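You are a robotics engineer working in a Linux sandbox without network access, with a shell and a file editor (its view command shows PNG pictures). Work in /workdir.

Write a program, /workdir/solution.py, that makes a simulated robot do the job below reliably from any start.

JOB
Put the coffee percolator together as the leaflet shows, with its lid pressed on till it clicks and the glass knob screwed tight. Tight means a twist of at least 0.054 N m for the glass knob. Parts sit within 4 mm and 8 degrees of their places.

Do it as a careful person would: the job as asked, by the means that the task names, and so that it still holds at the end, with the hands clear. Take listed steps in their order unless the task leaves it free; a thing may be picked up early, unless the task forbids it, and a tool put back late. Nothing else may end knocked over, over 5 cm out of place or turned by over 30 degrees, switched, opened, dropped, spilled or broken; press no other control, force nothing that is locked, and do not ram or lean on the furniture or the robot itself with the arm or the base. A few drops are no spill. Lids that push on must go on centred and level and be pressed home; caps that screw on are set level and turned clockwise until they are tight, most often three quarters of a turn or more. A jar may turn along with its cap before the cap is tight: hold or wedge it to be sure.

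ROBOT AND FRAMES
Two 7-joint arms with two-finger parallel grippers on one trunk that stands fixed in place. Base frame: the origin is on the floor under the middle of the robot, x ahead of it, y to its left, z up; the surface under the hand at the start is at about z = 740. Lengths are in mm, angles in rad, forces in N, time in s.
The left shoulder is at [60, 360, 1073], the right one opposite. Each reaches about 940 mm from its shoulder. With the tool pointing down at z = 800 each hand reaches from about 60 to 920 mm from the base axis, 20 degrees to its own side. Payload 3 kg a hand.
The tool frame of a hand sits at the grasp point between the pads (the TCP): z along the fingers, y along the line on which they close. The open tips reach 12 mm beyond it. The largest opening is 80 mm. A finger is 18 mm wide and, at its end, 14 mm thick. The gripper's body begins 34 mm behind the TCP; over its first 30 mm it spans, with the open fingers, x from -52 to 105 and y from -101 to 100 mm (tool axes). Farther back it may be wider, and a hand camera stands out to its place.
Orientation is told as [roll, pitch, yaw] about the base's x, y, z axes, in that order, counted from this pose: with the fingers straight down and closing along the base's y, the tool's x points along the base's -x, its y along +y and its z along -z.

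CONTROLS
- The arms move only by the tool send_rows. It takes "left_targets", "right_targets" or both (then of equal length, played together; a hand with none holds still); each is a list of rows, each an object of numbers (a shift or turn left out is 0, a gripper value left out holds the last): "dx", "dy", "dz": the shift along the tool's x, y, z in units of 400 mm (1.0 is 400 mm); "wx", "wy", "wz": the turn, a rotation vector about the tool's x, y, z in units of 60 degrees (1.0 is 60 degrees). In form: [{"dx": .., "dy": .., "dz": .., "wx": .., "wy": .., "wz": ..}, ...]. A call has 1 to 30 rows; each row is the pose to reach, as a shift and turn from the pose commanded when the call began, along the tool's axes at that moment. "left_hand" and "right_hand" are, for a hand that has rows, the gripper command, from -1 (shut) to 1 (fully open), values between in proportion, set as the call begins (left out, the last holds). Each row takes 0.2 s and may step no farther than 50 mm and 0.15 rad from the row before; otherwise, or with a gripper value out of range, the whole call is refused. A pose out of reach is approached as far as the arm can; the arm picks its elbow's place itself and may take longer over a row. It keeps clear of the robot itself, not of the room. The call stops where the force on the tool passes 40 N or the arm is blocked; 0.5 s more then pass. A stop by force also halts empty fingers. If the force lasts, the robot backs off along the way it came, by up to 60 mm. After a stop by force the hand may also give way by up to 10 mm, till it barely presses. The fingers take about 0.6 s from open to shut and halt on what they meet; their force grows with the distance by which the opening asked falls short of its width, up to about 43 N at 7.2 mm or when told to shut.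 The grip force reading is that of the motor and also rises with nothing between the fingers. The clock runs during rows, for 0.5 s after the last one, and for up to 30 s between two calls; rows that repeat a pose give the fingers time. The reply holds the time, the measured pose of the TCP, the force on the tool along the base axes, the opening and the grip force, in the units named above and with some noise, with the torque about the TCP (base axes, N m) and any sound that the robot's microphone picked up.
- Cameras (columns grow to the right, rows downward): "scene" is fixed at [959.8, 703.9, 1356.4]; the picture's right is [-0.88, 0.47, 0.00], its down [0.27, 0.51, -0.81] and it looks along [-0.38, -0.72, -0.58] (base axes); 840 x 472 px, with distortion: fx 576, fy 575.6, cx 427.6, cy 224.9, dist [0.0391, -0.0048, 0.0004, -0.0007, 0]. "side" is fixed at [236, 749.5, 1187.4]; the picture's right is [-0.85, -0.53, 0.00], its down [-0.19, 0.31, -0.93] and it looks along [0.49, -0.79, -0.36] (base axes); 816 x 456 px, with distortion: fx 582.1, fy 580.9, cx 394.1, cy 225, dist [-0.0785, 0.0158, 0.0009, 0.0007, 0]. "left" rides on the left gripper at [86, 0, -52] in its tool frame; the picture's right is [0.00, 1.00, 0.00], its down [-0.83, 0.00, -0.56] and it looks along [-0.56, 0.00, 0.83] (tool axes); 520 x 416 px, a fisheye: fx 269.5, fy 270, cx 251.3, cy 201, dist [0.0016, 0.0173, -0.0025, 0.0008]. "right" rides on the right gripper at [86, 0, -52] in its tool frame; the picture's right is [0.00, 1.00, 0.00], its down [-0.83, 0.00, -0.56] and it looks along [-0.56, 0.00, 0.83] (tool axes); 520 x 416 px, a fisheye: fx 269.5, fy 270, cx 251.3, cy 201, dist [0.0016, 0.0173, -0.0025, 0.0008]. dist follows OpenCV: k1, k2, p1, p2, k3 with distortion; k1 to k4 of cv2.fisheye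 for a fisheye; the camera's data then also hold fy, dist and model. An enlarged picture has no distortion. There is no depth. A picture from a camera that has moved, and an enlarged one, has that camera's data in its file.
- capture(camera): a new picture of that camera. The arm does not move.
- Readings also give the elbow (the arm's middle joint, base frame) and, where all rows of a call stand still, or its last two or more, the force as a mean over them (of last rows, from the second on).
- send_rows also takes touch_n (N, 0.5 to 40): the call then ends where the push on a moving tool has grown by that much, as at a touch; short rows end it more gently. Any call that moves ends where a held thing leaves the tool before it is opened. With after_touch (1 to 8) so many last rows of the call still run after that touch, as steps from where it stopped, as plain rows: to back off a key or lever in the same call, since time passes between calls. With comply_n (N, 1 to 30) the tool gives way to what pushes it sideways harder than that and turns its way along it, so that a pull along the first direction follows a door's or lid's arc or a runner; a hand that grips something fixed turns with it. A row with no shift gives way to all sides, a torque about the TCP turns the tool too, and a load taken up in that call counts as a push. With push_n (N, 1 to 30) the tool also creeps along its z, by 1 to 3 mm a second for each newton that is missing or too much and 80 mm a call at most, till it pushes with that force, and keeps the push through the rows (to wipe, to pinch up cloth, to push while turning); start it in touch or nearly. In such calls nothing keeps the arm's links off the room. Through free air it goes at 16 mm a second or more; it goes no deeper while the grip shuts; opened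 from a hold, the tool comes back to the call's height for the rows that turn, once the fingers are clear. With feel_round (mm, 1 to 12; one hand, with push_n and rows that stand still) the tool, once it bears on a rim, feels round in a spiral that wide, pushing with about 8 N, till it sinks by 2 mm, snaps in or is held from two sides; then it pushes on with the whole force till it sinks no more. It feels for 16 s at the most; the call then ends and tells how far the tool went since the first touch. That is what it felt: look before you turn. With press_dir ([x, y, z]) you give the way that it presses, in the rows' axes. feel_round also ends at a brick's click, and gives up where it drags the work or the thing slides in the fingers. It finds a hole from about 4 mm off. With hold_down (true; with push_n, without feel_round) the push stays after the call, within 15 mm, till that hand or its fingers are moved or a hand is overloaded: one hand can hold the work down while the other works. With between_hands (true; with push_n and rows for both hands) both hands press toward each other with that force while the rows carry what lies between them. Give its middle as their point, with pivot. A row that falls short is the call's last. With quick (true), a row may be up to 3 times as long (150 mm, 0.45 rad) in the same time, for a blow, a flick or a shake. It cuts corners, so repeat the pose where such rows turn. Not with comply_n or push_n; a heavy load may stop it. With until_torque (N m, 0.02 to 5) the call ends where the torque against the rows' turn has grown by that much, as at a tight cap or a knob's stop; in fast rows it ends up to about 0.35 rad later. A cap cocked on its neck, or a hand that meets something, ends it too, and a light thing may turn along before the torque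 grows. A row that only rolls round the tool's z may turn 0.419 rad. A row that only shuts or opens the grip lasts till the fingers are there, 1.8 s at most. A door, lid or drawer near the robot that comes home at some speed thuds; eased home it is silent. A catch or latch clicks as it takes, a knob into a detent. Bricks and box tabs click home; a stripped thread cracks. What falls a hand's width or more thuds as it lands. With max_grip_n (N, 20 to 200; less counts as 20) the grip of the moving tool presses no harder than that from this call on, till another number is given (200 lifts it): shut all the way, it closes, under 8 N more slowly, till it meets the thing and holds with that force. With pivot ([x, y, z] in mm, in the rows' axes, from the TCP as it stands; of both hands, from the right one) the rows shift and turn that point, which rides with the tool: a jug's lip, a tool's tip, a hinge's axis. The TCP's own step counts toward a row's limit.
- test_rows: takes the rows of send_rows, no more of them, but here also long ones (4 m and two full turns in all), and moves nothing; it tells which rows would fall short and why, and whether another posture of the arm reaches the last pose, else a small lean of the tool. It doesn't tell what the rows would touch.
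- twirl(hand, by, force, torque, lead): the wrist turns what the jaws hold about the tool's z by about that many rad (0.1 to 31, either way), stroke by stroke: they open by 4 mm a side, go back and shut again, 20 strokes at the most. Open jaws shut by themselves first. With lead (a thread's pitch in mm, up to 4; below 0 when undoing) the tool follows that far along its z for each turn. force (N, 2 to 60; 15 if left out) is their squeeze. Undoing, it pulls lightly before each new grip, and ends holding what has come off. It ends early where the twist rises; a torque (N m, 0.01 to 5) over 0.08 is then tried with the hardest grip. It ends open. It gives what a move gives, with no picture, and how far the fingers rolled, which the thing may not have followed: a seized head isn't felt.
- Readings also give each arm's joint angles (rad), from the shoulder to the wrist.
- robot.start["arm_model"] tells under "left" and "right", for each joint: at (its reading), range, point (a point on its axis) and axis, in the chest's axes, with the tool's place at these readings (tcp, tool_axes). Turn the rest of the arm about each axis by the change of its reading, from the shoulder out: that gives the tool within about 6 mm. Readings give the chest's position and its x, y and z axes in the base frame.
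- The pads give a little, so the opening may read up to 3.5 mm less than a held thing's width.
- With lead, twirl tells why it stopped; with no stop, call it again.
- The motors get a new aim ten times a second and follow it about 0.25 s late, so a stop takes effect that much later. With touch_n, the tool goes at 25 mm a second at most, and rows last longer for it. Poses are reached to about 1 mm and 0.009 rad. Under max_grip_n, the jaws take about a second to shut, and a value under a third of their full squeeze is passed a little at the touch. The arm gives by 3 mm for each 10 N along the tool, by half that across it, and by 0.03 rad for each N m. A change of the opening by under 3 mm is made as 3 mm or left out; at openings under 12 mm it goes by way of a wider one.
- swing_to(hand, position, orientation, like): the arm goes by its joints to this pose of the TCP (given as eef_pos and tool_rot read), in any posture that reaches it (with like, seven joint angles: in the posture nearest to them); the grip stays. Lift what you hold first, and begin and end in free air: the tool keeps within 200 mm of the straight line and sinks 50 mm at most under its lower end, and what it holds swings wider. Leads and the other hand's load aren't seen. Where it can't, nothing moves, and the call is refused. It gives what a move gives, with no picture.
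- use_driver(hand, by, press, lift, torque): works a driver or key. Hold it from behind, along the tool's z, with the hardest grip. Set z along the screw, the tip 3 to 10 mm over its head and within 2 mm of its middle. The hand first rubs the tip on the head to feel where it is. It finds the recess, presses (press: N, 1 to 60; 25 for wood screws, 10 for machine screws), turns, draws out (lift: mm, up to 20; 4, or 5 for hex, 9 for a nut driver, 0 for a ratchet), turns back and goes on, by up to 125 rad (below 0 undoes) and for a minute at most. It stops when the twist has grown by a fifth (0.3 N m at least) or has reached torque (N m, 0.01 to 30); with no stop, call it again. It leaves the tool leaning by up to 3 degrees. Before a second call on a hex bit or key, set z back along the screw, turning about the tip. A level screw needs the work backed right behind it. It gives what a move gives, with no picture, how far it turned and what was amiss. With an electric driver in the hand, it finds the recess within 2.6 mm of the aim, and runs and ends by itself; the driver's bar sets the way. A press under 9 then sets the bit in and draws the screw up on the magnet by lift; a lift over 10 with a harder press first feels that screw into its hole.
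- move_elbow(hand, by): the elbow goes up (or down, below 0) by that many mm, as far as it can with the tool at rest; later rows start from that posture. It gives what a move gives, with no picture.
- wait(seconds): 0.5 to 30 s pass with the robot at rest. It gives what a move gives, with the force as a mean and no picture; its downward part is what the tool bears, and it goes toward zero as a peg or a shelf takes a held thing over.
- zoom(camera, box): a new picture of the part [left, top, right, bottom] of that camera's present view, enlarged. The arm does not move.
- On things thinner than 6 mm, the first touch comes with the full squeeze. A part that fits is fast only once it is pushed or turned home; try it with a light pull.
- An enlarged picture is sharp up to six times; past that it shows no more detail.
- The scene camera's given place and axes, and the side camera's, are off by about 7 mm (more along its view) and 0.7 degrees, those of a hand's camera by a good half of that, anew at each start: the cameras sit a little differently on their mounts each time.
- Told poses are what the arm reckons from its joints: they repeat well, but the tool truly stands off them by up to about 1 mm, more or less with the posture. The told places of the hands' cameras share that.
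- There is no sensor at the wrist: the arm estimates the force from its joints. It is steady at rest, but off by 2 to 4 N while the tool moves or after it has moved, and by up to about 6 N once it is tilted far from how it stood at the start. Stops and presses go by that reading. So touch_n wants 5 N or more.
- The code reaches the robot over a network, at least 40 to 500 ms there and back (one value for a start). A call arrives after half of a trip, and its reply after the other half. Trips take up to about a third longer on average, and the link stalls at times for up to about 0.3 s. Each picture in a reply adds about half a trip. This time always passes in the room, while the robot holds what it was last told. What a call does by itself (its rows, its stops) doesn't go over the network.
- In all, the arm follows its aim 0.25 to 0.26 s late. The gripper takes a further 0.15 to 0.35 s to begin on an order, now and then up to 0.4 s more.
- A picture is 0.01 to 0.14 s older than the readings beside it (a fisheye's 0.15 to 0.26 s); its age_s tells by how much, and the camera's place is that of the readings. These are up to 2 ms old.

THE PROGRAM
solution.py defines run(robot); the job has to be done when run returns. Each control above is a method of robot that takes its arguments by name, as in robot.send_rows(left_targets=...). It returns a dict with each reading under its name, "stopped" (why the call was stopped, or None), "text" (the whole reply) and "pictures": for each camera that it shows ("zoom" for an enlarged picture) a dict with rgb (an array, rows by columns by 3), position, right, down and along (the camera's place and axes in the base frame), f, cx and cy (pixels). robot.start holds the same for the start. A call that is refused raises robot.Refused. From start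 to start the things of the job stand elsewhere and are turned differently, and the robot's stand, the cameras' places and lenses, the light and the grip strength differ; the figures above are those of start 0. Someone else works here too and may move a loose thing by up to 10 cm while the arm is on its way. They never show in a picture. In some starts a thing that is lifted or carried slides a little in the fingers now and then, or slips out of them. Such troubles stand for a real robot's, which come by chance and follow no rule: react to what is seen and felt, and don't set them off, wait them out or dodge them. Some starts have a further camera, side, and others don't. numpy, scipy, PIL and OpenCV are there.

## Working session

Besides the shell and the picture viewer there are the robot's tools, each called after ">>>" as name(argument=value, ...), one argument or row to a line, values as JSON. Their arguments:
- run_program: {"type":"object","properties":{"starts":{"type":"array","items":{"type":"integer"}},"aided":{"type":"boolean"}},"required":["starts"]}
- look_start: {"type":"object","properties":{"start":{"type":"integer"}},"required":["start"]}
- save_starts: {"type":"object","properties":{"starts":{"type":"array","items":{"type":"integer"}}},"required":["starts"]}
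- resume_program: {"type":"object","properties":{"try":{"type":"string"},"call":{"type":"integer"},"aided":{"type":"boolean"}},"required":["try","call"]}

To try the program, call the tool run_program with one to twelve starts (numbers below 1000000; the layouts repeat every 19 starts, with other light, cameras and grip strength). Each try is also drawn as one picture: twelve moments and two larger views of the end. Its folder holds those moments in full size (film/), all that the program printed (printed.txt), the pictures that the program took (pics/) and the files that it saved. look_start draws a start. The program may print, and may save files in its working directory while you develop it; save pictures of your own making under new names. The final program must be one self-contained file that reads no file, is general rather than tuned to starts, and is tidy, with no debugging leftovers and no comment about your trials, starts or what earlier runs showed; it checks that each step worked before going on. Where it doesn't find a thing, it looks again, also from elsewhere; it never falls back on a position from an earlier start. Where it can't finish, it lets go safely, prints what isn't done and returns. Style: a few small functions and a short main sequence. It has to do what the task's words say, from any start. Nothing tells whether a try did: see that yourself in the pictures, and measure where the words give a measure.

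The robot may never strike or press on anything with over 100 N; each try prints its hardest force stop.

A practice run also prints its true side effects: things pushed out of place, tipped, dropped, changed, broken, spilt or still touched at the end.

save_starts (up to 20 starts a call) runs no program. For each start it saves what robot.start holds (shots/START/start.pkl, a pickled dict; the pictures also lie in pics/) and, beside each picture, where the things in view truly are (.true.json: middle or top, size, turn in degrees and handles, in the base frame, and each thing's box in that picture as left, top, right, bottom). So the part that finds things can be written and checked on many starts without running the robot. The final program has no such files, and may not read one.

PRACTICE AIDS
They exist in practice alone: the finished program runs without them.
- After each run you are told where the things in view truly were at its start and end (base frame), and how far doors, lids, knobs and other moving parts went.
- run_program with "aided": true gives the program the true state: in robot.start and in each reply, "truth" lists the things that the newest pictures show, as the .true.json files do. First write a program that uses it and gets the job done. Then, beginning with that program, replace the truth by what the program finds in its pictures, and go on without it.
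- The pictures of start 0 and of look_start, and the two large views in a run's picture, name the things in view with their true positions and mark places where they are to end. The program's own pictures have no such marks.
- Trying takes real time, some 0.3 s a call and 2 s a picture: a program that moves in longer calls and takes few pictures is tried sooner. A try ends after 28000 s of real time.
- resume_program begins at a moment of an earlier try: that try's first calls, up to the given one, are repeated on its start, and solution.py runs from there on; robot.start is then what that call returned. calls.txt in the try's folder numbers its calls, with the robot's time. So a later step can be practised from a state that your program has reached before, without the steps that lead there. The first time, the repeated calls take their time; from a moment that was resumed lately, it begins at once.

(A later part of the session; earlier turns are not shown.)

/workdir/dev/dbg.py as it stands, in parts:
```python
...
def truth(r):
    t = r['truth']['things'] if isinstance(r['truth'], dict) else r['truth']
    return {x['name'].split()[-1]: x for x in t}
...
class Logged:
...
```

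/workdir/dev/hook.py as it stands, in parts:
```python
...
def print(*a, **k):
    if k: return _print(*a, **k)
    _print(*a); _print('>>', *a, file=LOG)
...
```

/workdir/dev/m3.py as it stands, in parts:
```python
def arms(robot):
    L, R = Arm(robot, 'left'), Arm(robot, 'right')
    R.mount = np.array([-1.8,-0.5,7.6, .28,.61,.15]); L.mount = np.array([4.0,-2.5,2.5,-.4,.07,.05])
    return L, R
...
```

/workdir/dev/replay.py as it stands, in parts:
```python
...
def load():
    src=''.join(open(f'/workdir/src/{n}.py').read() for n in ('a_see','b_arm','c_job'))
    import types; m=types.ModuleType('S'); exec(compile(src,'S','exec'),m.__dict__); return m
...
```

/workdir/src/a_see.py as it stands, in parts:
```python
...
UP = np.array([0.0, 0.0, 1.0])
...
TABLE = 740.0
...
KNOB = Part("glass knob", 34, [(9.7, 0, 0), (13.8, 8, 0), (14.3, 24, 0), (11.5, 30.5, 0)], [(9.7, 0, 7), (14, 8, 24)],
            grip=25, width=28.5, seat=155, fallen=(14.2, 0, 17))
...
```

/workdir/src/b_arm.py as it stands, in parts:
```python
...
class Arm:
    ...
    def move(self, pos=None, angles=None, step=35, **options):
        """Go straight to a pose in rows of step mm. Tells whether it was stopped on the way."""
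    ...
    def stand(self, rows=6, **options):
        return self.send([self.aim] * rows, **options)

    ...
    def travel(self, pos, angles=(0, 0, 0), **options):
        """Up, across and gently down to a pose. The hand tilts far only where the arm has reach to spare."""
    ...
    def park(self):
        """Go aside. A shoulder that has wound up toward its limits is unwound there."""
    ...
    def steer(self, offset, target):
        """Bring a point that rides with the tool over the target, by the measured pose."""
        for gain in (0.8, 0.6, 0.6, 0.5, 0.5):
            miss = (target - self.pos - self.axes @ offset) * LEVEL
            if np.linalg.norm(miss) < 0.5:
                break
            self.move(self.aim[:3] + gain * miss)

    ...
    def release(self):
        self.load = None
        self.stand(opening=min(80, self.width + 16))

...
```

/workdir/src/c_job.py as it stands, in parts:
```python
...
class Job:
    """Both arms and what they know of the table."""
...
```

>>> run_program(
  starts=[119,120,121,122,123,124,125,126,127,128,129,130],
  aided=false,
)

```text
start 119: the program ran to its end; ended at 621 s after 389 calls; force stops 0; side effects: none; picture: runs/026_start119/film.png
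truly, at the start (base frame, mm): percolator pot middle [653.0, 19.0, 807.0], turned -3.0 degrees; pump stem middle [580.0, 338.0, 810.0], turned -95.0 degrees; coffee basket middle [704.0, 328.0, 767.0], turned -95.0 degrees; spreader plate middle [589.0, -174.0, 751.0], turned -89.0 degrees; percolator lid middle [719.0, -207.0, 760.0], turned -89.0 degrees; glass knob middle [417.0, -203.0, 757.0], turned 142.0 degrees; lid tray middle [658.0, -208.0, 745.0], turned -89.0 degrees; pump tray middle [642.0, 333.0, 745.0], turned -95.0 degrees
truly, at the end (base frame, mm): percolator pot middle [656.0, 11.0, 807.0], turned -26.0 degrees; pump stem middle [650.0, 14.0, 810.0], turned -122.0 degrees; coffee basket middle [650.0, 14.0, 829.0], turned -116.0 degrees; spreader plate middle [650.0, 14.0, 859.0], turned -158.0 degrees; percolator lid middle [651.0, 15.0, 883.0], turned -113.0 degrees; glass knob middle [651.0, 15.0, 908.0], turned 134.0 degrees; pump tray middle [642.0, 333.0, 745.0], turned -95.0 degrees
Done: calibrate the left camera
Done: calibrate the right camera
Trying again: the pump stem is no longer where it was
Done: put in the pump stem
Done: put in the basket
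Done: put in the spreader plate
Done: put in the lid
Done: screw on the glass knob

start 120: the program ran to its end; ended at 625 s after 381 calls; force stops 0; side effects: none; picture: runs/026_start120/film.png
truly, at the start (base frame, mm): percolator pot middle [687.0, 165.0, 807.0], turned 76.0 degrees; pump stem middle [584.0, 412.0, 810.0], turned -96.0 degrees; coffee basket middle [707.0, 399.0, 767.0], turned -96.0 degrees; spreader plate middle [577.0, -90.0, 751.0], turned -90.0 degrees; percolator lid middle [707.0, -125.0, 760.0], turned -90.0 degrees; glass knob middle [535.0, -174.0, 761.0], turned -99.0 degrees; lid tray middle [645.0, -125.0, 745.0], turned -90.0 degrees; pump tray middle [645.0, 405.0, 745.0], turned -96.0 degrees
truly, at the end (base frame, mm): percolator pot middle [680.0, 151.0, 807.0], turned 56.0 degrees; pump stem middle [676.0, 145.0, 810.0], turned -122.0 degrees; coffee basket middle [676.0, 146.0, 829.0], turned -110.0 degrees; spreader plate middle [675.0, 146.0, 859.0], turned -109.0 degrees; percolator lid middle [676.0, 145.0, 883.0], turned -111.0 degrees; glass knob middle [676.0, 145.0, 908.0], turned -74.0 degrees; pump tray middle [645.0, 405.0, 745.0], turned -96.0 degrees
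Done: calibrate the left camera
Done: calibrate the right camera
Done: put in the pump stem
Done: put in the basket
Done: put in the spreader plate
Done: put in the lid
Done: screw on the glass knob

start 121: the program ran to its end; ended at 623 s after 388 calls; force stops 0; side effects: none; picture: runs/026_start121/film.png
truly, at the start (base frame, mm): percolator pot middle [756.0, 92.0, 807.0], turned 133.0 degrees; pump stem middle [683.0, 325.0, 810.0], turned -90.0 degrees; coffee basket middle [807.0, 325.0, 767.0], turned -90.0 degrees; spreader plate middle [677.0, -190.0, 751.0], turned -90.0 degrees; percolator lid middle [807.0, -225.0, 760.0], turned -90.0 degrees; glass knob middle [578.0, -218.0, 757.0], turned 80.0 degrees; lid tray middle [745.0, -225.0, 745.0], turned -90.0 degrees; pump tray middle [745.0, 325.0, 745.0], turned -90.0 degrees
truly, at the end (base frame, mm): percolator pot middle [726.0, 77.0, 807.0], turned 102.0 degrees; pump stem middle [728.0, 70.0, 810.0], turned -121.0 degrees; coffee basket middle [728.0, 71.0, 829.0], turned -121.0 degrees; spreader plate middle [728.0, 71.0, 859.0], turned -121.0 degrees; percolator lid middle [728.0, 70.0, 883.0], turned -121.0 degrees; glass knob middle [728.0, 70.0, 908.0], turned 42.0 degrees
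Done: calibrate the left camera
Done: calibrate the right camera
Done: put in the pump stem
Done: put in the basket
Done: put in the spreader plate
Trying again: the lid slipped out of the fingers
Done: put in the lid
Done: screw on the glass knob

start 122: the program ran to its end; ended at 566 s after 387 calls; force stops 0; side effects: none; picture: runs/026_start122/film.png
truly, at the start (base frame, mm): percolator pot middle [677.0, 4.0, 807.0], turned -6.0 degrees; pump stem middle [590.0, 285.0, 810.0], turned -72.0 degrees; coffee basket middle [708.0, 323.0, 767.0], turned -72.0 degrees; spreader plate middle [583.0, -285.0, 751.0], turned -94.0 degrees; percolator lid middle [710.0, -329.0, 760.0], turned -94.0 degrees; glass knob middle [603.0, -398.0, 761.0], turned -120.0 degrees; lid tray middle [648.0, -325.0, 745.0], turned -94.0 degrees; pump tray middle [649.0, 304.0, 745.0], turned -72.0 degrees
truly, at the end (base frame, mm): percolator pot middle [682.0, 1.0, 807.0], turned -31.0 degrees; pump stem middle [675.0, 5.0, 810.0], turned -100.0 degrees; coffee basket middle [675.0, 5.0, 829.0], turned -97.0 degrees; spreader plate middle [675.0, 5.0, 860.0], turned -117.0 degrees; percolator lid middle [675.0, 5.0, 883.0], turned -116.0 degrees; glass knob middle [675.0, 5.0, 908.0], turned -138.0 degrees; lid tray middle [648.0, -325.0, 745.0], turned -94.0 degrees; pump tray middle [649.0, 304.0, 745.0], turned -72.0 degrees
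Done: calibrate the left camera
Done: calibrate the right camera
Done: put in the pump stem
Done: put in the basket
Trying again: the spreader plate is no longer where it was
Done: put in the spreader plate
Done: put in the lid
Done: screw on the glass knob

start 123: the program ran to its end; ended at 725 s after 372 calls; force stops 0; side effects: none; picture: runs/026_start123/film.png
truly, at the start (base frame, mm): percolator pot middle [656.0, 42.0, 807.0], turned -14.0 degrees; pump stem middle [635.0, 296.0, 810.0], turned -94.0 degrees; coffee basket middle [758.0, 287.0, 767.0], turned -94.0 degrees; spreader plate middle [627.0, -240.0, 751.0], turned -90.0 degrees; percolator lid middle [757.0, -275.0, 760.0], turned -90.0 degrees; glass knob middle [537.0, -285.0, 757.0], turned 28.0 degrees; pump tray middle [697.0, 291.0, 745.0], turned -94.0 degrees; lid tray middle [695.0, -275.0, 745.0], turned -90.0 degrees
truly, at the end (base frame, mm): percolator pot middle [655.0, 44.0, 807.0], turned -23.0 degrees; pump stem middle [648.0, 46.0, 810.0], turned -106.0 degrees; coffee basket middle [648.0, 46.0, 829.0], turned -101.0 degrees; spreader plate middle [648.0, 46.0, 859.0], turned -99.0 degrees; percolator lid middle [648.0, 47.0, 883.0], turned -99.0 degrees; glass knob middle [648.0, 47.0, 908.0], turned 13.0 degrees
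Done: calibrate the left camera
Done: calibrate the right camera
Done: put in the pump stem
Done: put in the basket
Done: put in the spreader plate
Done: put in the lid
Trying again: the glass knob is no longer where it was
Done: screw on the glass knob

start 124: the program ran to its end; ended at 548 s after 356 calls; force stops 0; side effects: none; picture: runs/026_start124/film.png
truly, at the start (base frame, mm): percolator pot middle [677.0, 60.0, 807.0], turned 62.0 degrees; pump stem middle [586.0, 342.0, 810.0], turned -87.0 degrees; coffee basket middle [710.0, 349.0, 767.0], turned -87.0 degrees; spreader plate middle [582.0, -185.0, 751.0], turned -92.0 degrees; percolator lid middle [711.0, -224.0, 760.0], turned -92.0 degrees; glass knob middle [569.0, -298.0, 761.0], turned -62.0 degrees; lid tray middle [649.0, -222.0, 745.0], turned -92.0 degrees; pump tray middle [648.0, 346.0, 745.0], turned -87.0 degrees
truly, at the end (base frame, mm): percolator pot middle [686.0, 57.0, 807.0], turned 41.0 degrees; pump stem middle [680.0, 52.0, 810.0], turned -107.0 degrees; coffee basket middle [679.0, 53.0, 829.0], turned -110.0 degrees; spreader plate middle [679.0, 53.0, 859.0], turned -113.0 degrees; percolator lid middle [680.0, 52.0, 883.0], turned -113.0 degrees; glass knob middle [680.0, 52.0, 908.0], turned -94.0 degrees; pump tray middle [648.0, 346.0, 745.0], turned -87.0 degrees; lid tray middle [649.0, -222.0, 745.0], turned -92.0 degrees
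Done: calibrate the left camera
Done: calibrate the right camera
Done: put in the pump stem
Done: put in the basket
Done: put in the spreader plate
Done: put in the lid
Done: screw on the glass knob

start 125: the program ran to its end; ended at 597 s after 381 calls; force stops 0; side effects: none; picture: runs/026_start125/film.png
truly, at the start (base frame, mm): percolator pot middle [754.0, 26.0, 807.0], turned -136.0 degrees; pump stem middle [683.0, 285.0, 810.0], turned -81.0 degrees; coffee basket middle [805.0, 304.0, 767.0], turned -81.0 degrees; spreader plate middle [677.0, -240.0, 751.0], turned -90.0 degrees; percolator lid middle [807.0, -275.0, 760.0], turned -90.0 degrees; glass knob middle [596.0, -331.0, 758.0], turned 82.0 degrees; pump tray middle [744.0, 294.0, 745.0], turned -81.0 degrees; lid tray middle [745.0, -275.0, 745.0], turned -90.0 degrees
truly, at the end (base frame, mm): percolator pot middle [757.0, 19.0, 807.0], turned -159.0 degrees; pump stem middle [764.0, 22.0, 810.0], turned -98.0 degrees; coffee basket middle [764.0, 21.0, 829.0], turned -104.0 degrees; spreader plate middle [763.0, 21.0, 859.0], turned -113.0 degrees; percolator lid middle [763.0, 21.0, 883.0], turned -113.0 degrees; glass knob middle [763.0, 21.0, 908.0], turned -22.0 degrees
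Done: calibrate the left camera
Done: calibrate the right camera
Done: put in the pump stem
Done: put in the basket
Done: put in the spreader plate
Done: put in the lid
Done: screw on the glass knob

start 126: the program ran to its end; ended at 637 s after 390 calls; force stops 0; side effects: none; picture: runs/026_start126/film.png
truly, at the start (base frame, mm): percolator pot middle [671.0, 142.0, 807.0], turned -147.0 degrees; pump stem middle [583.0, 440.0, 810.0], turned -91.0 degrees; coffee basket middle [707.0, 437.0, 767.0], turned -91.0 degrees; spreader plate middle [586.0, -102.0, 751.0], turned -92.0 degrees; percolator lid middle [715.0, -140.0, 760.0], turned -92.0 degrees; glass knob middle [616.0, -184.0, 761.0], turned 136.0 degrees; lid tray middle [653.0, -138.0, 745.0], turned -92.0 degrees; pump tray middle [645.0, 439.0, 745.0], turned -91.0 degrees
truly, at the end (base frame, mm): percolator pot middle [670.0, 143.0, 807.0], turned -168.0 degrees; pump stem middle [678.0, 144.0, 810.0], turned -113.0 degrees; coffee basket middle [678.0, 144.0, 829.0], turned -112.0 degrees; spreader plate middle [678.0, 144.0, 859.0], turned -113.0 degrees; percolator lid middle [677.0, 144.0, 883.0], turned -112.0 degrees; glass knob middle [677.0, 144.0, 908.0], turned 69.0 degrees; pump tray middle [645.0, 439.0, 745.0], turned -91.0 degrees
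Done: calibrate the left camera
Done: calibrate the right camera
Done: put in the pump stem
Done: put in the basket
Done: put in the spreader plate
Done: put in the lid
Done: screw on the glass knob

start 127: the program ran to its end; ended at 575 s after 381 calls; force stops 0; side effects: none; picture: runs/026_start127/film.png
truly, at the start (base frame, mm): percolator pot middle [602.0, 58.0, 807.0], turned 3.0 degrees; pump stem middle [584.0, 336.0, 810.0], turned -106.0 degrees; coffee basket middle [703.0, 302.0, 767.0], turned -106.0 degrees; spreader plate middle [582.0, -187.0, 751.0], turned -86.0 degrees; percolator lid middle [714.0, -214.0, 760.0], turned -86.0 degrees; glass knob middle [537.0, -287.0, 761.0], turned -14.0 degrees; pump tray middle [644.0, 319.0, 745.0], turned -106.0 degrees; lid tray middle [652.0, -218.0, 745.0], turned -86.0 degrees
truly, at the end (base frame, mm): percolator pot middle [606.0, 57.0, 807.0], turned -20.0 degrees; pump stem middle [599.0, 58.0, 810.0], turned -128.0 degrees; coffee basket middle [599.0, 58.0, 829.0], turned -132.0 degrees; spreader plate middle [599.0, 58.0, 859.0], turned -111.0 degrees; percolator lid middle [599.0, 59.0, 883.0], turned -113.0 degrees; glass knob middle [599.0, 59.0, 908.0], turned -118.0 degrees; pump tray middle [644.0, 319.0, 745.0], turned -106.0 degrees
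truly, parts that move: brown shipping carton back bottom flap turns from 90 (shut) to 0 (open) degrees: 0 at the start, 0 to 0 on the way, 0 at the end
Done: calibrate the left camera
Done: calibrate the right camera
Done: put in the pump stem
Trying again: the basket is no longer where it was
Done: put in the basket
Done: put in the spreader plate
Done: put in the lid
Done: screw on the glass knob

start 128: the program ran to its end; ended at 575 s after 371 calls; force stops 0; side effects: none; picture: runs/026_start128/film.png
truly, at the start (base frame, mm): percolator pot middle [743.0, 35.0, 807.0], turned -108.0 degrees; pump stem middle [631.0, 265.0, 810.0], turned -88.0 degrees; coffee basket middle [755.0, 268.0, 767.0], turned -88.0 degrees; spreader plate middle [627.0, -240.0, 751.0], turned -90.0 degrees; percolator lid middle [757.0, -275.0, 760.0], turned -90.0 degrees; glass knob middle [606.0, -362.0, 761.0], turned 144.0 degrees; pump tray middle [693.0, 267.0, 745.0], turned -88.0 degrees; lid tray middle [695.0, -275.0, 745.0], turned -90.0 degrees
truly, at the end (base frame, mm): percolator pot middle [748.0, 35.0, 807.0], turned -129.0 degrees; pump stem middle [752.0, 41.0, 810.0], turned -110.0 degrees; coffee basket middle [753.0, 41.0, 829.0], turned -110.0 degrees; spreader plate middle [752.0, 41.0, 859.0], turned -111.0 degrees; percolator lid middle [752.0, 40.0, 883.0], turned -111.0 degrees; glass knob middle [752.0, 40.0, 908.0], turned 131.0 degrees
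Done: calibrate the left camera
Done: calibrate the right camera
Done: put in the pump stem
Done: put in the basket
Done: put in the spreader plate
Done: put in the lid
Done: screw on the glass knob

start 129: the program ran to its end; ended at 599 s after 364 calls; force stops 0; side effects: none; picture: runs/026_start129/film.png
truly, at the start (base frame, mm): percolator pot middle [645.0, 158.0, 807.0], turned 119.0 degrees; pump stem middle [587.0, 420.0, 810.0], turned -87.0 degrees; coffee basket middle [711.0, 425.0, 767.0], turned -87.0 degrees; spreader plate middle [582.0, -89.0, 751.0], turned -94.0 degrees; percolator lid middle [708.0, -134.0, 760.0], turned -94.0 degrees; glass knob middle [520.0, -238.0, 758.0], turned -112.0 degrees; lid tray middle [647.0, -129.0, 745.0], turned -94.0 degrees; pump tray middle [649.0, 422.0, 745.0], turned -87.0 degrees
truly, at the end (base frame, mm): percolator pot middle [651.0, 158.0, 807.0], turned 99.0 degrees; pump stem middle [653.0, 151.0, 810.0], turned -106.0 degrees; coffee basket middle [653.0, 151.0, 829.0], turned -108.0 degrees; spreader plate middle [652.0, 151.0, 859.0], turned -112.0 degrees; percolator lid middle [652.0, 151.0, 883.0], turned -110.0 degrees; glass knob middle [652.0, 151.0, 908.0], turned -122.0 degrees; pump tray middle [649.0, 423.0, 745.0], turned -87.0 degrees
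Done: calibrate the left camera
Done: calibrate the right camera
Done: put in the pump stem
Done: put in the basket
Done: put in the spreader plate
Done: put in the lid
Done: screw on the glass knob

start 130: the program ran to its end; ended at 708 s after 395 calls; force stops 0; side effects: none; picture: runs/026_start130/film.png
truly, at the start (base frame, mm): percolator pot middle [725.0, 38.0, 807.0], turned 67.0 degrees; pump stem middle [582.0, 312.0, 810.0], turned -86.0 degrees; coffee basket middle [706.0, 322.0, 767.0], turned -86.0 degrees; spreader plate middle [584.0, -172.0, 751.0], turned -86.0 degrees; percolator lid middle [716.0, -198.0, 760.0], turned -86.0 degrees; glass knob middle [464.0, -286.0, 757.0], turned 86.0 degrees; pump tray middle [644.0, 317.0, 745.0], turned -86.0 degrees; lid tray middle [654.0, -202.0, 745.0], turned -86.0 degrees
truly, at the end (base frame, mm): percolator pot middle [736.0, 30.0, 807.0], turned 43.0 degrees; pump stem middle [729.0, 25.0, 810.0], turned -103.0 degrees; coffee basket middle [729.0, 26.0, 829.0], turned -112.0 degrees; spreader plate middle [729.0, 26.0, 859.0], turned -114.0 degrees; percolator lid middle [730.0, 25.0, 883.0], turned -114.0 degrees; glass knob middle [730.0, 25.0, 908.0], turned 103.0 degrees; pump tray middle [644.0, 317.0, 745.0], turned -86.0 degrees
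Done: calibrate the left camera
Done: calibrate the right camera
Trying again: the pump stem is no longer where it was
Done: put in the pump stem
Done: put in the basket
Trying again: the spreader plate stopped 7 mm off its seat
Done: put in the spreader plate
Done: put in the lid
Done: screw on the glass knob
```

```bash
cd /workdir && md5sum solution.py && ls runs/026_start123 && cat runs/026_start123/printed.txt && tail -60 runs/026_start123/calls.txt | cut -c1-220
```

```text
74738907b8d526331b27c036a79c3022  solution.py
calls.txt
film
film.png
pics
printed.txt
solution.py
Done: calibrate the left camera
Done: calibrate the right camera
Done: put in the pump stem
Done: put in the basket
Done: put in the spreader plate
Done: put in the lid
Trying again: the glass knob is no longer where it was
Done: screw on the glass knob
313 615.7 s send_rows
314 618.4 s send_rows
315 620.9 s send_rows
316 623.0 s send_rows
317 625.8 s send_rows
318 629.2 s send_rows
319 631.1 s send_rows
320 632.4 s send_rows
321 633.8 s send_rows
322 635.7 s send_rows
323 636.8 s send_rows
324 637.3 s zoom
325 639.5 s send_rows
326 642.1 s send_rows
327 643.4 s send_rows
328 644.7 s send_rows
329 646.0 s send_rows
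330 648.6 s send_rows
331 650.7 s send_rows
332 652.5 s send_rows
333 655.8 s send_rows
334 657.8 s send_rows
335 659.2 s send_rows
336 660.5 s send_rows
337 662.3 s send_rows
338 663.4 s send_rows
339 663.8 s zoom
340 665.9 s send_rows
341 668.5 s send_rows
342 671.1 s send_rows
343 673.2 s send_rows
344 675.0 s send_rows
345 678.1 s send_rows
346 680.0 s send_rows
347 681.4 s send_rows
348 682.7 s send_rows
349 684.5 s send_rows
350 685.7 s send_rows
351 686.1 s zoom
352 688.3 s send_rows
353 690.9 s send_rows
354 693.4 s send_rows
355 695.5 s send_rows
356 697.3 s send_rows
357 700.2 s send_rows
358 702.2 s send_rows
359 703.5 s send_rows
360 704.8 s send_rows
361 706.6 s send_rows
362 707.7 s send_rows
363 708.2 s zoom
364 709.9 s send_rows
365 711.0 s send_rows
366 711.5 s zoom
367 713.6 s send_rows
368 715.7 s send_rows
369 718.2 s send_rows
370 719.5 s send_rows
371 723.7 s send_rows
372 725.0 s send_rows
```

View /workdir/runs/026_start123/film.png

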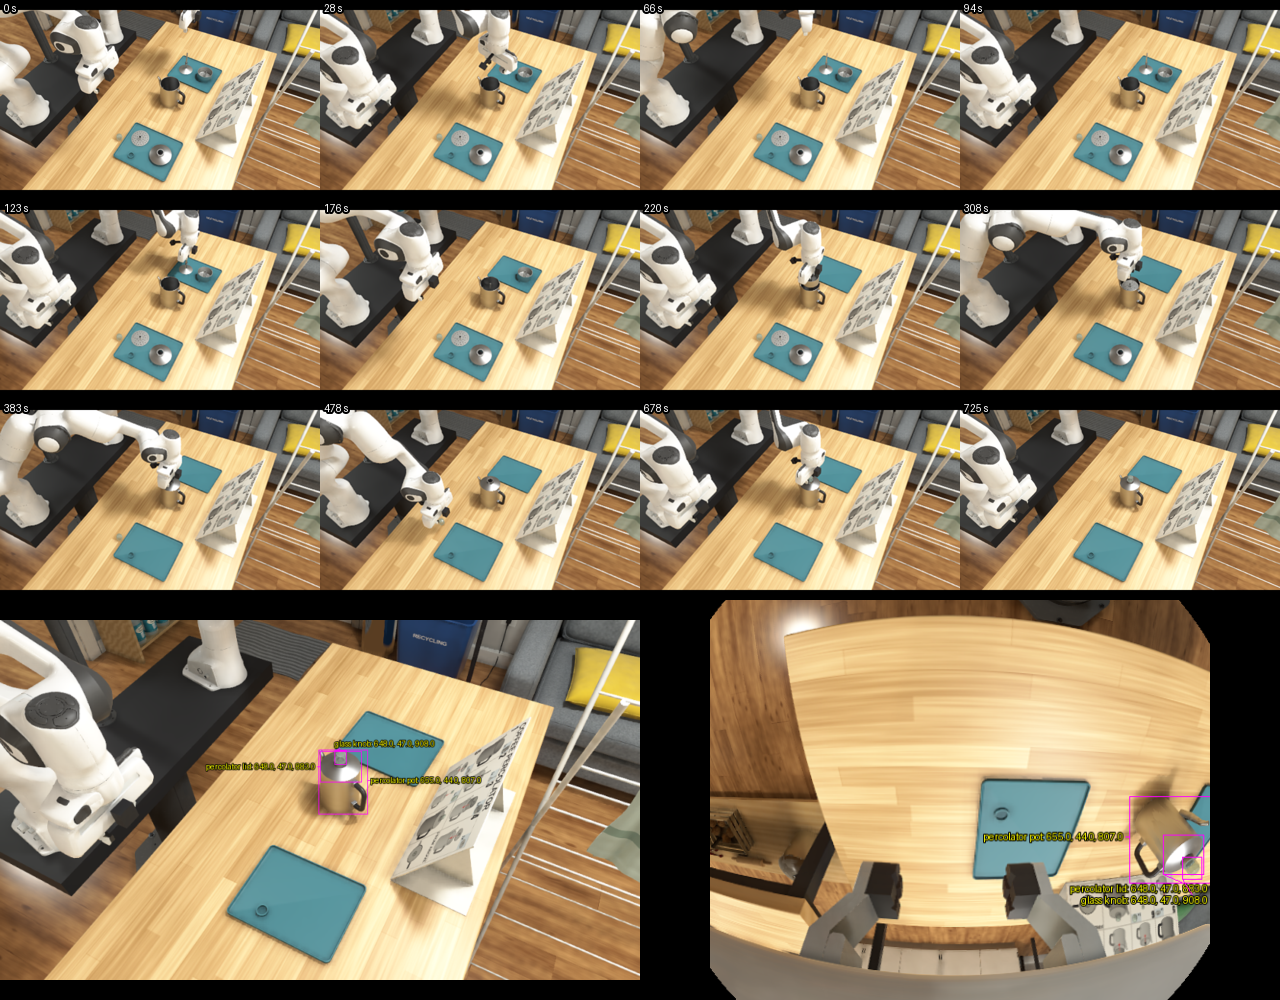

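View /workdir/runs/026_start121/film.png

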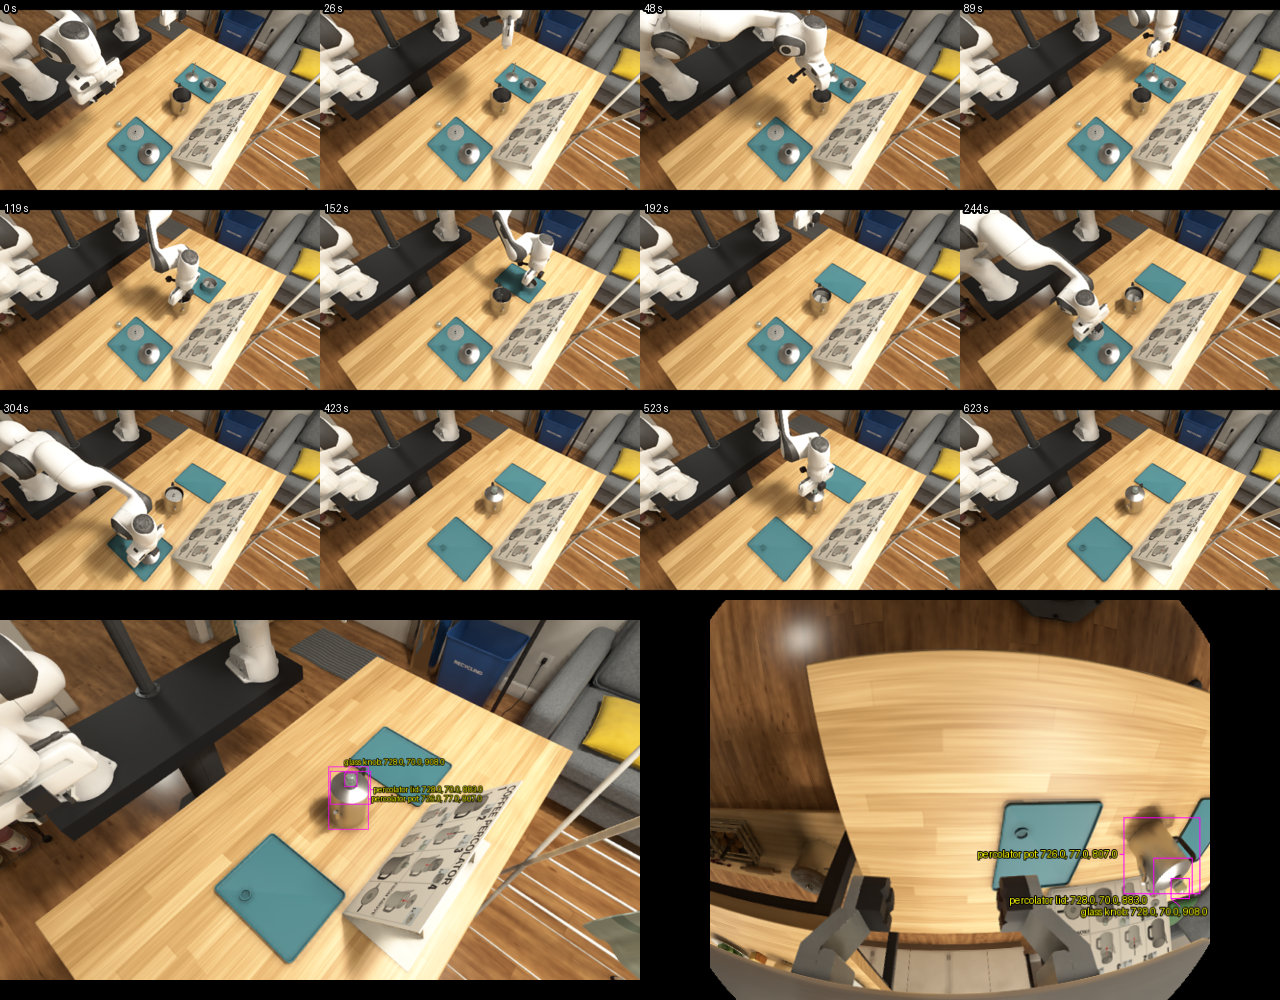

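```bash
cd /workdir && cp solution.py final_026.py && ls dev && cat build.sh && ls runs | tail -40 && sed -n 1,60p dev/*.py | head -150
```

```text
V.py
a.png
all.txt
arm.py
b.png
base.py
dbg.py
fitgeo.py
geo.py
hook.py
inject.py
inject_knob.py
m1.py
m2.py
m3.py
m4.py
m_left.png
m_right.png
m_scene.png
mont.py
obs0.pkl
obs5.pkl
replay.py
s6.py
seg.sh
show.sh
sub.py
t_all.py
t_c3.py
t_cal.py
t_cal2.py
t_h.py
t_h2.py
t_k1.py
t_k2.py
t_k3.py
t_k4.py
t_k5.py
t_knobgate.py
t_p.py
t_rad.py
t_wide.py
tools.py
v1.py
vis.py
vis2.py
x_stuck.py
x_yaw.py
#!/bin/sh
# build.sh [dev [extra.py]]
cd /workdir
if [ "$1" = dev ]; then cat src/a_see.py src/b_arm.py src/c_job.py dev/dbg.py dev/hook.py $2 > solution.py; else cat src/a_see.py src/b_arm.py src/c_job.py > solution.py; fi
python3 -m py_compile solution.py && wc -l solution.py
021_start93
021_start94
022_start87
023_start87
024_start100
024_start101
024_start102
024_start103
024_start104
024_start105
024_start106
024_start95
024_start96
024_start97
024_start98
024_start99
025_start107
025_start108
025_start109
025_start110
025_start111
025_start112
025_start113
025_start114
025_start115
025_start116
025_start117
025_start118
026_start119
026_start120
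026_start121
026_start122
026_start123
026_start124
026_start125
026_start126
026_start127
026_start128
026_start129
026_start130
from collections import namedtuple

import cv2
import numpy as np
from scipy.optimize import least_squares
from scipy.spatial.transform import Rotation

UP = np.array([0.0, 0.0, 1.0])
TABLE = 740.0
DOWN = np.diag([-1.0, 1.0, -1.0])
CAMERA_AT = np.array([86.0, 0.0, -52.0])
CAMERA_AXES = np.array([[0, 1, 0], [-0.826, 0, -0.5635], [-0.5635, 0, 0.826]]).T

Part = namedtuple("Part", "name height rings")
Pose = namedtuple("Pose", "foot axis")
POT = Part("pot", 135, [(48, 135, 0), (50.05, 135, 0)])
STEM = Part("stem", 133, [(42, 1.5, 0), (7.8, 61, 0), (3, 133, -1), (1.8, 133, 1)])
BASKET = Part("basket", 46, [(42.9, 46, 0), (41.05, 46, 0), (7.5, 46, 0), (4.55, 46, 1)])
PLATE = Part("plate", 15, [(43.93, 3, 0), (4.55, 15, 1)])
LID = Part("lid", 32, [(51.9, 10, 0), (17.03, 32, 0), (12.38, 32, 1)])


def unit(v):
    return v / (np.linalg.norm(v, axis=-1, keepdims=True) + 1e-12)


def tool_axes(yaw=0.0, pitch=0.0, roll=0.0):
    return Rotation.from_euler("xyz", [roll, pitch, yaw]).as_matrix() @ DOWN


def circle(axis, count):
    """Unit vectors all round an axis, or round each of many."""
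    first = unit(np.cross([0.01, 1.0, 0.0], axis))[..., None, :]
    second = np.cross(np.asarray(axis)[..., None, :], first)
    turn = np.linspace(0, 2 * np.pi, count, endpoint=False)[:, None]
    return first * np.cos(turn) + second * np.sin(turn)


class View:
    """A picture with the corrected place of its camera."""

    def __init__(self, picture, mount=np.zeros(6)):
        self.picture = picture
        told = np.column_stack([picture[k] for k in ("right", "down", "along")])
        self.origin = picture["position"] + told @ mount[:3]
        self.axes = told @ Rotation.from_rotvec(mount[3:] / 100).as_matrix()
        self.centre = np.array([picture["cx"], picture["cy"]])
        self.focal = np.array([picture["f"], picture.get("fy", picture["f"])])

    def pixels(self, points):
        q = (points - self.origin) @ self.axes
        if self.picture.get("model") != "fisheye":
            return q[..., :2] / np.maximum(q[..., 2:], 1) * self.focal + self.centre
        off = np.hypot(q[..., :1], q[..., 1:2]) + 1e-9
        angle = np.arctan2(off, q[..., 2:])
        angle = angle * np.polyval([*self.picture["dist"][3::-1], 1], angle ** 2)
        return q[..., :2] / off * angle * self.focal + self.centre

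    def rays(self, pixels):
        return np.c_[(pixels - self.centre) / self.focal, np.ones(len(pixels))] @ self.axes.T
```

```bash
cd /workdir && cat dev/hook.py; echo ------; cat dev/dbg.py; echo ------; cat dev/x_stuck.py | head -40; python3 -c "
import pickle
d=pickle.load(open('shots/0/start.pkl','rb')); print(d.keys()); print(d['arm_model']['left']['point'][0], d['pictures']['left']['f'], d['pictures']['left']['cx'], d['pictures']['left']['cy'])"
```

```text
# ---- development hooks
import inspect as _inspect
_S = {}
_polish, _fit, _run, _handle, _print = polish, fit, run, handle_bearing, print
def _truth_of(name):
    r = _S.get('truth')
    if not r: return ''
    t = r.get(name.split()[-1] if name != 'tip of the stem' else 'stem')
    if not t: return ''
    f = np.r_[t['centre'][:2], t['foot_top_z'][0]].astype(float)
    if name == 'pot':
        y = np.radians(t['yaw']); f -= 8 * np.array([np.cos(y), np.sin(y), 0])
    return f"truth {f.round(1)} t{t['tilt']} y{t['yaw']}"
def polish(*a):
    r = _polish(*a); _S.setdefault('scores', []).append(round(float(r[0]), 2)); return r
def fit(views, part, guesses, shift, lean):
    _S['scores'] = []
    r = _fit(views, part, guesses, shift, lean)
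    who = _inspect.stack()[1].function
    share = [[round(np.sum(np.abs(misses(v, g, edge_pixels(v, g, r, .5), r)) < .3) / 90, 1).item() for g in part.rings] for v in views] if r and part is not KNOB else ''
    gl = [round(float(glassiness(v, np.array([r.foot + 17 * r.axis] * 2), 50)[0]), 2) for v in views] if r and part is KNOB else ''
    print(f"  FIT {who} {part.name} {_S['scores']}", (r.foot.round(1), (r.axis * 100).round(1)) if r else ('None', guesses[0].foot.round()), share, gl, _truth_of(part.name), file=LOG)
    return r
def handle_bearing(view, foot):
    r = _handle(view, foot); _print('  HANDLE', round(np.degrees(r), 1), _truth_of('pot'), _truth_of('knob'), file=LOG); return r
def print(*a, **k):
    if k: return _print(*a, **k)
    _print(*a); _print('>>', *a, file=LOG)
class Spy(Logged):
    def __getattr__(self, name):
        f = Logged.__getattr__(self, name)
        def call(**kw):
            r = f(**kw)
            if r.get('truth'): _S['truth'] = truth(r)
            return r
        return call
_kh = Job.knob_height
def _k(self):
    r = _kh(self); print("top", round(r, 1)); return r
Job.knob_height = _k
_cal = Job.calibrate
def _c(self, arm):
    _cal(self, arm); print('  MOUNT', arm.side, arm.mount, file=LOG)
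Job.calibrate = _c
def run(robot):
    t = _time.time()
    try: _run(Spy(robot, LAYOUT))
    finally: print('real time', round(_time.time() - t), 'cpu', round(_time.process_time()))
LAYOUT = 0
------


np.set_printoptions(precision=2, suppress=True, linewidth=160)
import time as _time, pickle as _pickle
LOG = open('calls.log', 'w', buffering=1)
def note(*a):
    print(*a); print(*a, file=LOG)
def truth(r):
    t = r['truth']['things'] if isinstance(r['truth'], dict) else r['truth']
    return {x['name'].split()[-1]: x for x in t}
def true_foot(r, name):
    t = truth(r)[name]
    f = np.r_[t['centre'][:2], t['foot_top_z'][0]]
    if name == 'pot':
        y = np.radians(t['yaw']); f -= 8 * np.array([np.cos(y), np.sin(y), 0])
    return f
def tell(robot, *names):
    T = truth(robot.capture(camera='scene'))
    note('TRUTH', *[f"{n} {T[n]['centre'][:2]} z{T[n]['foot_top_z']} t{T[n]['tilt']} y{T[n]['yaw']};".replace('.0','') for n in names if n in T])
class Logged:
    def __init__(self, robot, layout=None):
        self._r, self.start, self.Refused, self.n = robot, dict(robot.start), robot.Refused, 0
        if 'arm_model' not in self.start or 'left' not in self.start.get('pictures', {}):
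            s = _pickle.load(open(f'/workdir/shots/{layout}/start.pkl', 'rb'))
            self.start = {**s, **self.start, 'pictures': s['pictures']}
    def __getattr__(self, name):
        f = getattr(self._r, name)
        def call(**kw):
            t0 = _time.time(); r = f(**kw); self.n += 1
            args = {k: (len(v) if k.endswith('targets') else (np.round(v, 2).tolist() if not isinstance(v, str) else v)) for k, v in kw.items()}
            s = f'#{self.n} R{_time.time() - t0:.1f} {name} {args}'
            for k in ('left', 'right'):
                if (k + '_targets' in kw or kw.get('hand') == k or name == 'wait') and k + '_eef_pos' in r:
                    s += f" | t{r['time']} {r[k+'_eef_pos']} {r[k+'_tool_rot']} F{r[k+'_wrist_force']} T{r[k+'_wrist_torque']} w{r[k+'_grip_width']} g{r[k+'_gripper_force']}"
            if name not in ('zoom', 'capture'):
                s += ' ' + str(r.get('stopped') or '') + ' ' + str([l for l in r['text'].split('\n') if not l.startswith(('left', 'right', 'chest', 'time', 'stopped'))] or '')
                s += str([k for k in r if not k.startswith(('left', 'right', 'chest', 'time', 'stopped', 'text', 'pictures', 'truth'))] or '')
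            print(s, file=LOG)
            return r
        return call
------

LAYOUT = 11
def run(robot):
    r = Logged(robot, LAYOUT)
    job = Job(r)
    L, R = job.arms
    def joints(tag):
        x = robot.wait(seconds=0.5)
        print(tag, np.round(x['left_eef_pos']), np.round(x['left_tool_rot'], 2), np.round(x['left_joint angles'], 2), np.round(x['left_elbow']))
    L.aim = np.r_[L.pos, L.angles]
    joints('stuck')
    for k in range(2):
        try:
            L.park(); joints('parked')
            L.travel(np.array([744., 31, 1056])); joints('over pot')
        except Retry as e:
            print(e); joints('failed')
    L.park()
    x = robot.swing_to(hand='left', position=[420, 430, 1070], orientation=[0, 0, 0], like=[0, -0.3, 0, 2.3, 0, 1.1, 0])
    print(x['text'])
dict_keys(['stopped', 'text', 'time', 'left_eef_pos', 'left_tool_rot', 'left_wrist_force', 'left_wrist_torque', 'left_grip_width', 'left_gripper_force', 'left_joint angles', 'left_elbow', 'right_eef_pos', 'right_tool_rot', 'right_wrist_force', 'right_wrist_torque', 'right_grip_width', 'right_gripper_force', 'right_joint angles', 'right_elbow', 'chest position', 'chest axes', 'pictures', 'arm_model'])
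[60.0, 360.0, 0.0] 269.5 251.3 201.0
```

```bash
cd /workdir && cat > dev/x_twist.py <<'EOF'


def run(robot):
    r = Logged(robot, 9)
    job = Job(r)
    arm = job.arms[0]
    arm.aim = np.r_[arm.pos, arm.angles]
    def state(tag):
        T = truth(robot.capture(camera='scene'))
        x = robot.wait(seconds=1)
        print(tag, 'tool yaw', round(np.degrees(x['left_tool_rot'][2]), 1), 'Tz', x['left_wrist_torque'], 'F', x['left_wrist_force'],
              {n: (T[n]['yaw'], T[n]['foot_top_z']) for n in ('knob', 'lid', 'pot') if n in T})
        return T
    T = state('end state')
    foot = np.r_[T['knob']['centre'][:2], TABLE]
    arm.travel(foot + (KNOB.seat + KNOB.grip - 2) * UP, (0, 0, 0.15), opening=46)
    arm.steer(np.zeros(3), foot)
    state('open')
    arm.stand(opening=0)
    state('gripped')
    arm.stand(push_n=12, hold_down=True)
    state('pressed')
    for k in range(1, 9):
        arm.move(angles=np.r_[arm.aim[3:5], 0.15 - 0.04 * k], push_n=12, hold_down=True)
        state(f'turn {k}')
    arm.release()
    state('released')
    arm.park()
    state('parked')
EOF
./build.sh dev dev/x_twist.py
```

```text
955 solution.py
```

>>> resume_program(
  try="026_start123",
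  call=372,
  aided=true,
)

```text
start 123: the program crashed; ended at 747 s after 12 calls; force stops 0; side effects: perc knob is still touched; picture: runs/027_start123/film.png
truly, at the start (base frame, mm): percolator pot middle [656.0, 42.0, 807.0], turned -14.0 degrees; pump stem middle [635.0, 296.0, 810.0], turned -94.0 degrees; coffee basket middle [758.0, 287.0, 767.0], turned -94.0 degrees; spreader plate middle [627.0, -240.0, 751.0], turned -90.0 degrees; percolator lid middle [757.0, -275.0, 760.0], turned -90.0 degrees; glass knob middle [537.0, -285.0, 757.0], turned 28.0 degrees; pump tray middle [697.0, 291.0, 745.0], turned -94.0 degrees; lid tray middle [695.0, -275.0, 745.0], turned -90.0 degrees
truly, at the end (base frame, mm): percolator pot middle [654.0, 44.0, 807.0], turned -23.0 degrees; pump stem middle [648.0, 47.0, 810.0], turned -106.0 degrees; coffee basket middle [648.0, 47.0, 829.0], turned -101.0 degrees; spreader plate middle [648.0, 46.0, 859.0], turned -99.0 degrees; percolator lid middle [648.0, 47.0, 883.0], turned -99.0 degrees; glass knob middle [648.0, 47.0, 908.0], turned 13.0 degrees; pump tray middle [697.0, 291.0, 745.0], turned -94.0 degrees; percolator leaflet middle [972.0, 80.0, 873.0], turned -92.0 degrees; lid tray middle [695.0, -275.0, 745.0], turned -90.0 degrees
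end state tool yaw 0.1 Tz [0.16, -0.2, 0.12] F [-0.1, -0.6, 1.2] {'knob': (13.0, [891.0, 925.0]), 'lid': (-99.0, [867.0, 899.0]), 'pot': (-23.0, [740.0, 875.0])}
open tool yaw 8.7 Tz [0.17, -0.22, 0.18] F [0.6, -0.6, 0.6] {'knob': (13.0, [891.0, 925.0]), 'lid': (-99.0, [867.0, 899.0]), 'pot': (-23.0, [740.0, 875.0])}
gripped tool yaw 8.7 Tz [0.18, -0.2, 0.13] F [0.6, -2.3, 1.9] {'knob': (13.0, [891.0, 925.0]), 'lid': (-99.0, [867.0, 899.0]), 'pot': (-24.0, [740.0, 875.0])}
Traceback (most recent call last):
  File "solution.py", line 947, in run
    arm.stand(push_n=12, hold_down=True)
    ~~~~~~~~~^^^^^^^^^^^^^^^^^^^^^^^^^^^
  File "solution.py", line 349, in stand
    return self.send([self.aim] * rows, **options)
           ~~~~~~~~~^^^^^^^^^^^^^^^^^^^^^^^^^^^^^^
  File "solution.py", line 319, in send
    reply = self.robot.send_rows(**options)
  File "solution.py", line 865, in call
    args = {k: (len(v) if k.endswith('targets') else (np.round(v, 2).tolist() if not isinstance(v, str) else v)) for k, v in kw.items()}
                                                      ~~~~~~~~^^^^^^
numpy._core._exceptions._UFuncOutputCastingError: Cannot cast ufunc 'multiply' output from dtype('float64') to dtype('bool') with casting rule 'same_kind'
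```

```bash
cd /workdir && sed -i 's/if not isinstance(v, str) else v/if not isinstance(v, (str, bool)) else v/' dev/dbg.py && ./build.sh dev dev/x_twist.py
```

```text
955 solution.py
```

>>> resume_program(
  try="026_start123",
  call=372,
  aided=true,
)

```text
start 123: the program ran to its end; ended at 796 s after 46 calls; force stops 0; side effects: none; picture: runs/028_start123/film.png
truly, at the start (base frame, mm): percolator pot middle [656.0, 42.0, 807.0], turned -14.0 degrees; pump stem middle [635.0, 296.0, 810.0], turned -94.0 degrees; coffee basket middle [758.0, 287.0, 767.0], turned -94.0 degrees; spreader plate middle [627.0, -240.0, 751.0], turned -90.0 degrees; percolator lid middle [757.0, -275.0, 760.0], turned -90.0 degrees; glass knob middle [537.0, -285.0, 757.0], turned 28.0 degrees; pump tray middle [697.0, 291.0, 745.0], turned -94.0 degrees; lid tray middle [695.0, -275.0, 745.0], turned -90.0 degrees
truly, at the end (base frame, mm): percolator pot middle [655.0, 43.0, 807.0], turned -37.0 degrees; percolator lid middle [649.0, 47.0, 883.0], turned -114.0 degrees; glass knob middle [649.0, 47.0, 908.0], turned -1.0 degrees
end state tool yaw 0.1 Tz [0.16, -0.2, 0.12] F [-0.1, -0.6, 1.2] {'knob': (13.0, [891.0, 925.0]), 'lid': (-99.0, [867.0, 899.0]), 'pot': (-23.0, [740.0, 875.0])}
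open tool yaw 8.7 Tz [0.18, -0.21, 0.18] F [0.6, -0.6, 0.6] {'knob': (13.0, [891.0, 925.0]), 'lid': (-99.0, [867.0, 899.0]), 'pot': (-23.0, [740.0, 875.0])}
gripped tool yaw 8.7 Tz [0.21, -0.2, 0.16] F [0.6, -2.4, 1.1] {'knob': (13.0, [891.0, 925.0]), 'lid': (-99.0, [867.0, 899.0]), 'pot': (-24.0, [740.0, 875.0])}
pressed tool yaw 8.5 Tz [0.46, -0.04, 0.09] F [0.3, -1.8, 11.0] {'knob': (13.0, [891.0, 925.0]), 'lid': (-99.0, [867.0, 899.0]), 'pot': (-23.0, [740.0, 875.0])}
turn 1 tool yaw 6.2 Tz [0.32, -0.11, 0.22] F [-3.8, 1.0, 13.0] {'knob': (12.0, [891.0, 925.0]), 'lid': (-101.0, [867.0, 899.0]), 'pot': (-25.0, [740.0, 875.0])}
turn 2 tool yaw 4.2 Tz [0.34, -0.25, 0.33] F [-2.4, 1.3, 11.4] {'knob': (10.0, [891.0, 925.0]), 'lid': (-103.0, [867.0, 899.0]), 'pot': (-27.0, [740.0, 875.0])}
turn 3 tool yaw 1.8 Tz [0.14, -0.39, 0.23] F [0.7, -0.1, 11.7] {'knob': (8.0, [891.0, 925.0]), 'lid': (-105.0, [867.0, 899.0]), 'pot': (-29.0, [740.0, 875.0])}
turn 4 tool yaw -0.4 Tz [0.13, -0.15, 0.3] F [0.3, -1.0, 11.8] {'knob': (6.0, [891.0, 925.0]), 'lid': (-106.0, [867.0, 899.0]), 'pot': (-30.0, [740.0, 875.0])}
turn 5 tool yaw -2.8 Tz [0.08, -0.33, 0.3] F [-0.9, 0.2, 11.6] {'knob': (4.0, [891.0, 925.0]), 'lid': (-108.0, [867.0, 899.0]), 'pot': (-32.0, [740.0, 875.0])}
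turn 6 tool yaw -5.0 Tz [0.0, -0.42, 0.26] F [-0.4, 0.4, 11.8] {'knob': (2.0, [891.0, 925.0]), 'lid': (-110.0, [867.0, 899.0]), 'pot': (-33.0, [740.0, 875.0])}
turn 7 tool yaw -7.1 Tz [0.12, -0.24, 0.31] F [-0.9, -0.3, 11.4] {'knob': (1.0, [891.0, 925.0]), 'lid': (-112.0, [867.0, 899.0]), 'pot': (-35.0, [740.0, 875.0])}
turn 8 tool yaw -9.7 Tz [0.29, -0.28, 0.35] F [-0.5, -0.9, 13.0] {'knob': (-1.0, [891.0, 925.0]), 'lid': (-114.0, [867.0, 899.0]), 'pot': (-37.0, [740.0, 875.0])}
released tool yaw -9.7 Tz [0.32, -0.18, 0.05] F [0.3, -1.6, 1.0] {'knob': (-1.0, [891.0, 925.0]), 'lid': (-114.0, [867.0, 899.0]), 'pot': (-37.0, [740.0, 875.0])}
parked tool yaw 0.0 Tz [0.07, -0.33, 0.07] F [-0.6, 0.5, 0.1] {'knob': (-1.0, [891.0, 925.0]), 'lid': (-114.0, [867.0, 899.0]), 'pot': (-37.0, [740.0, 875.0])}
```

```bash
cd /workdir && ./build.sh && md5sum solution.py final_026.py runs/026_start123/solution.py
```

```text
835 solution.py
74738907b8d526331b27c036a79c3022  solution.py
74738907b8d526331b27c036a79c3022  final_026.py
74738907b8d526331b27c036a79c3022  runs/026_start123/solution.py
```

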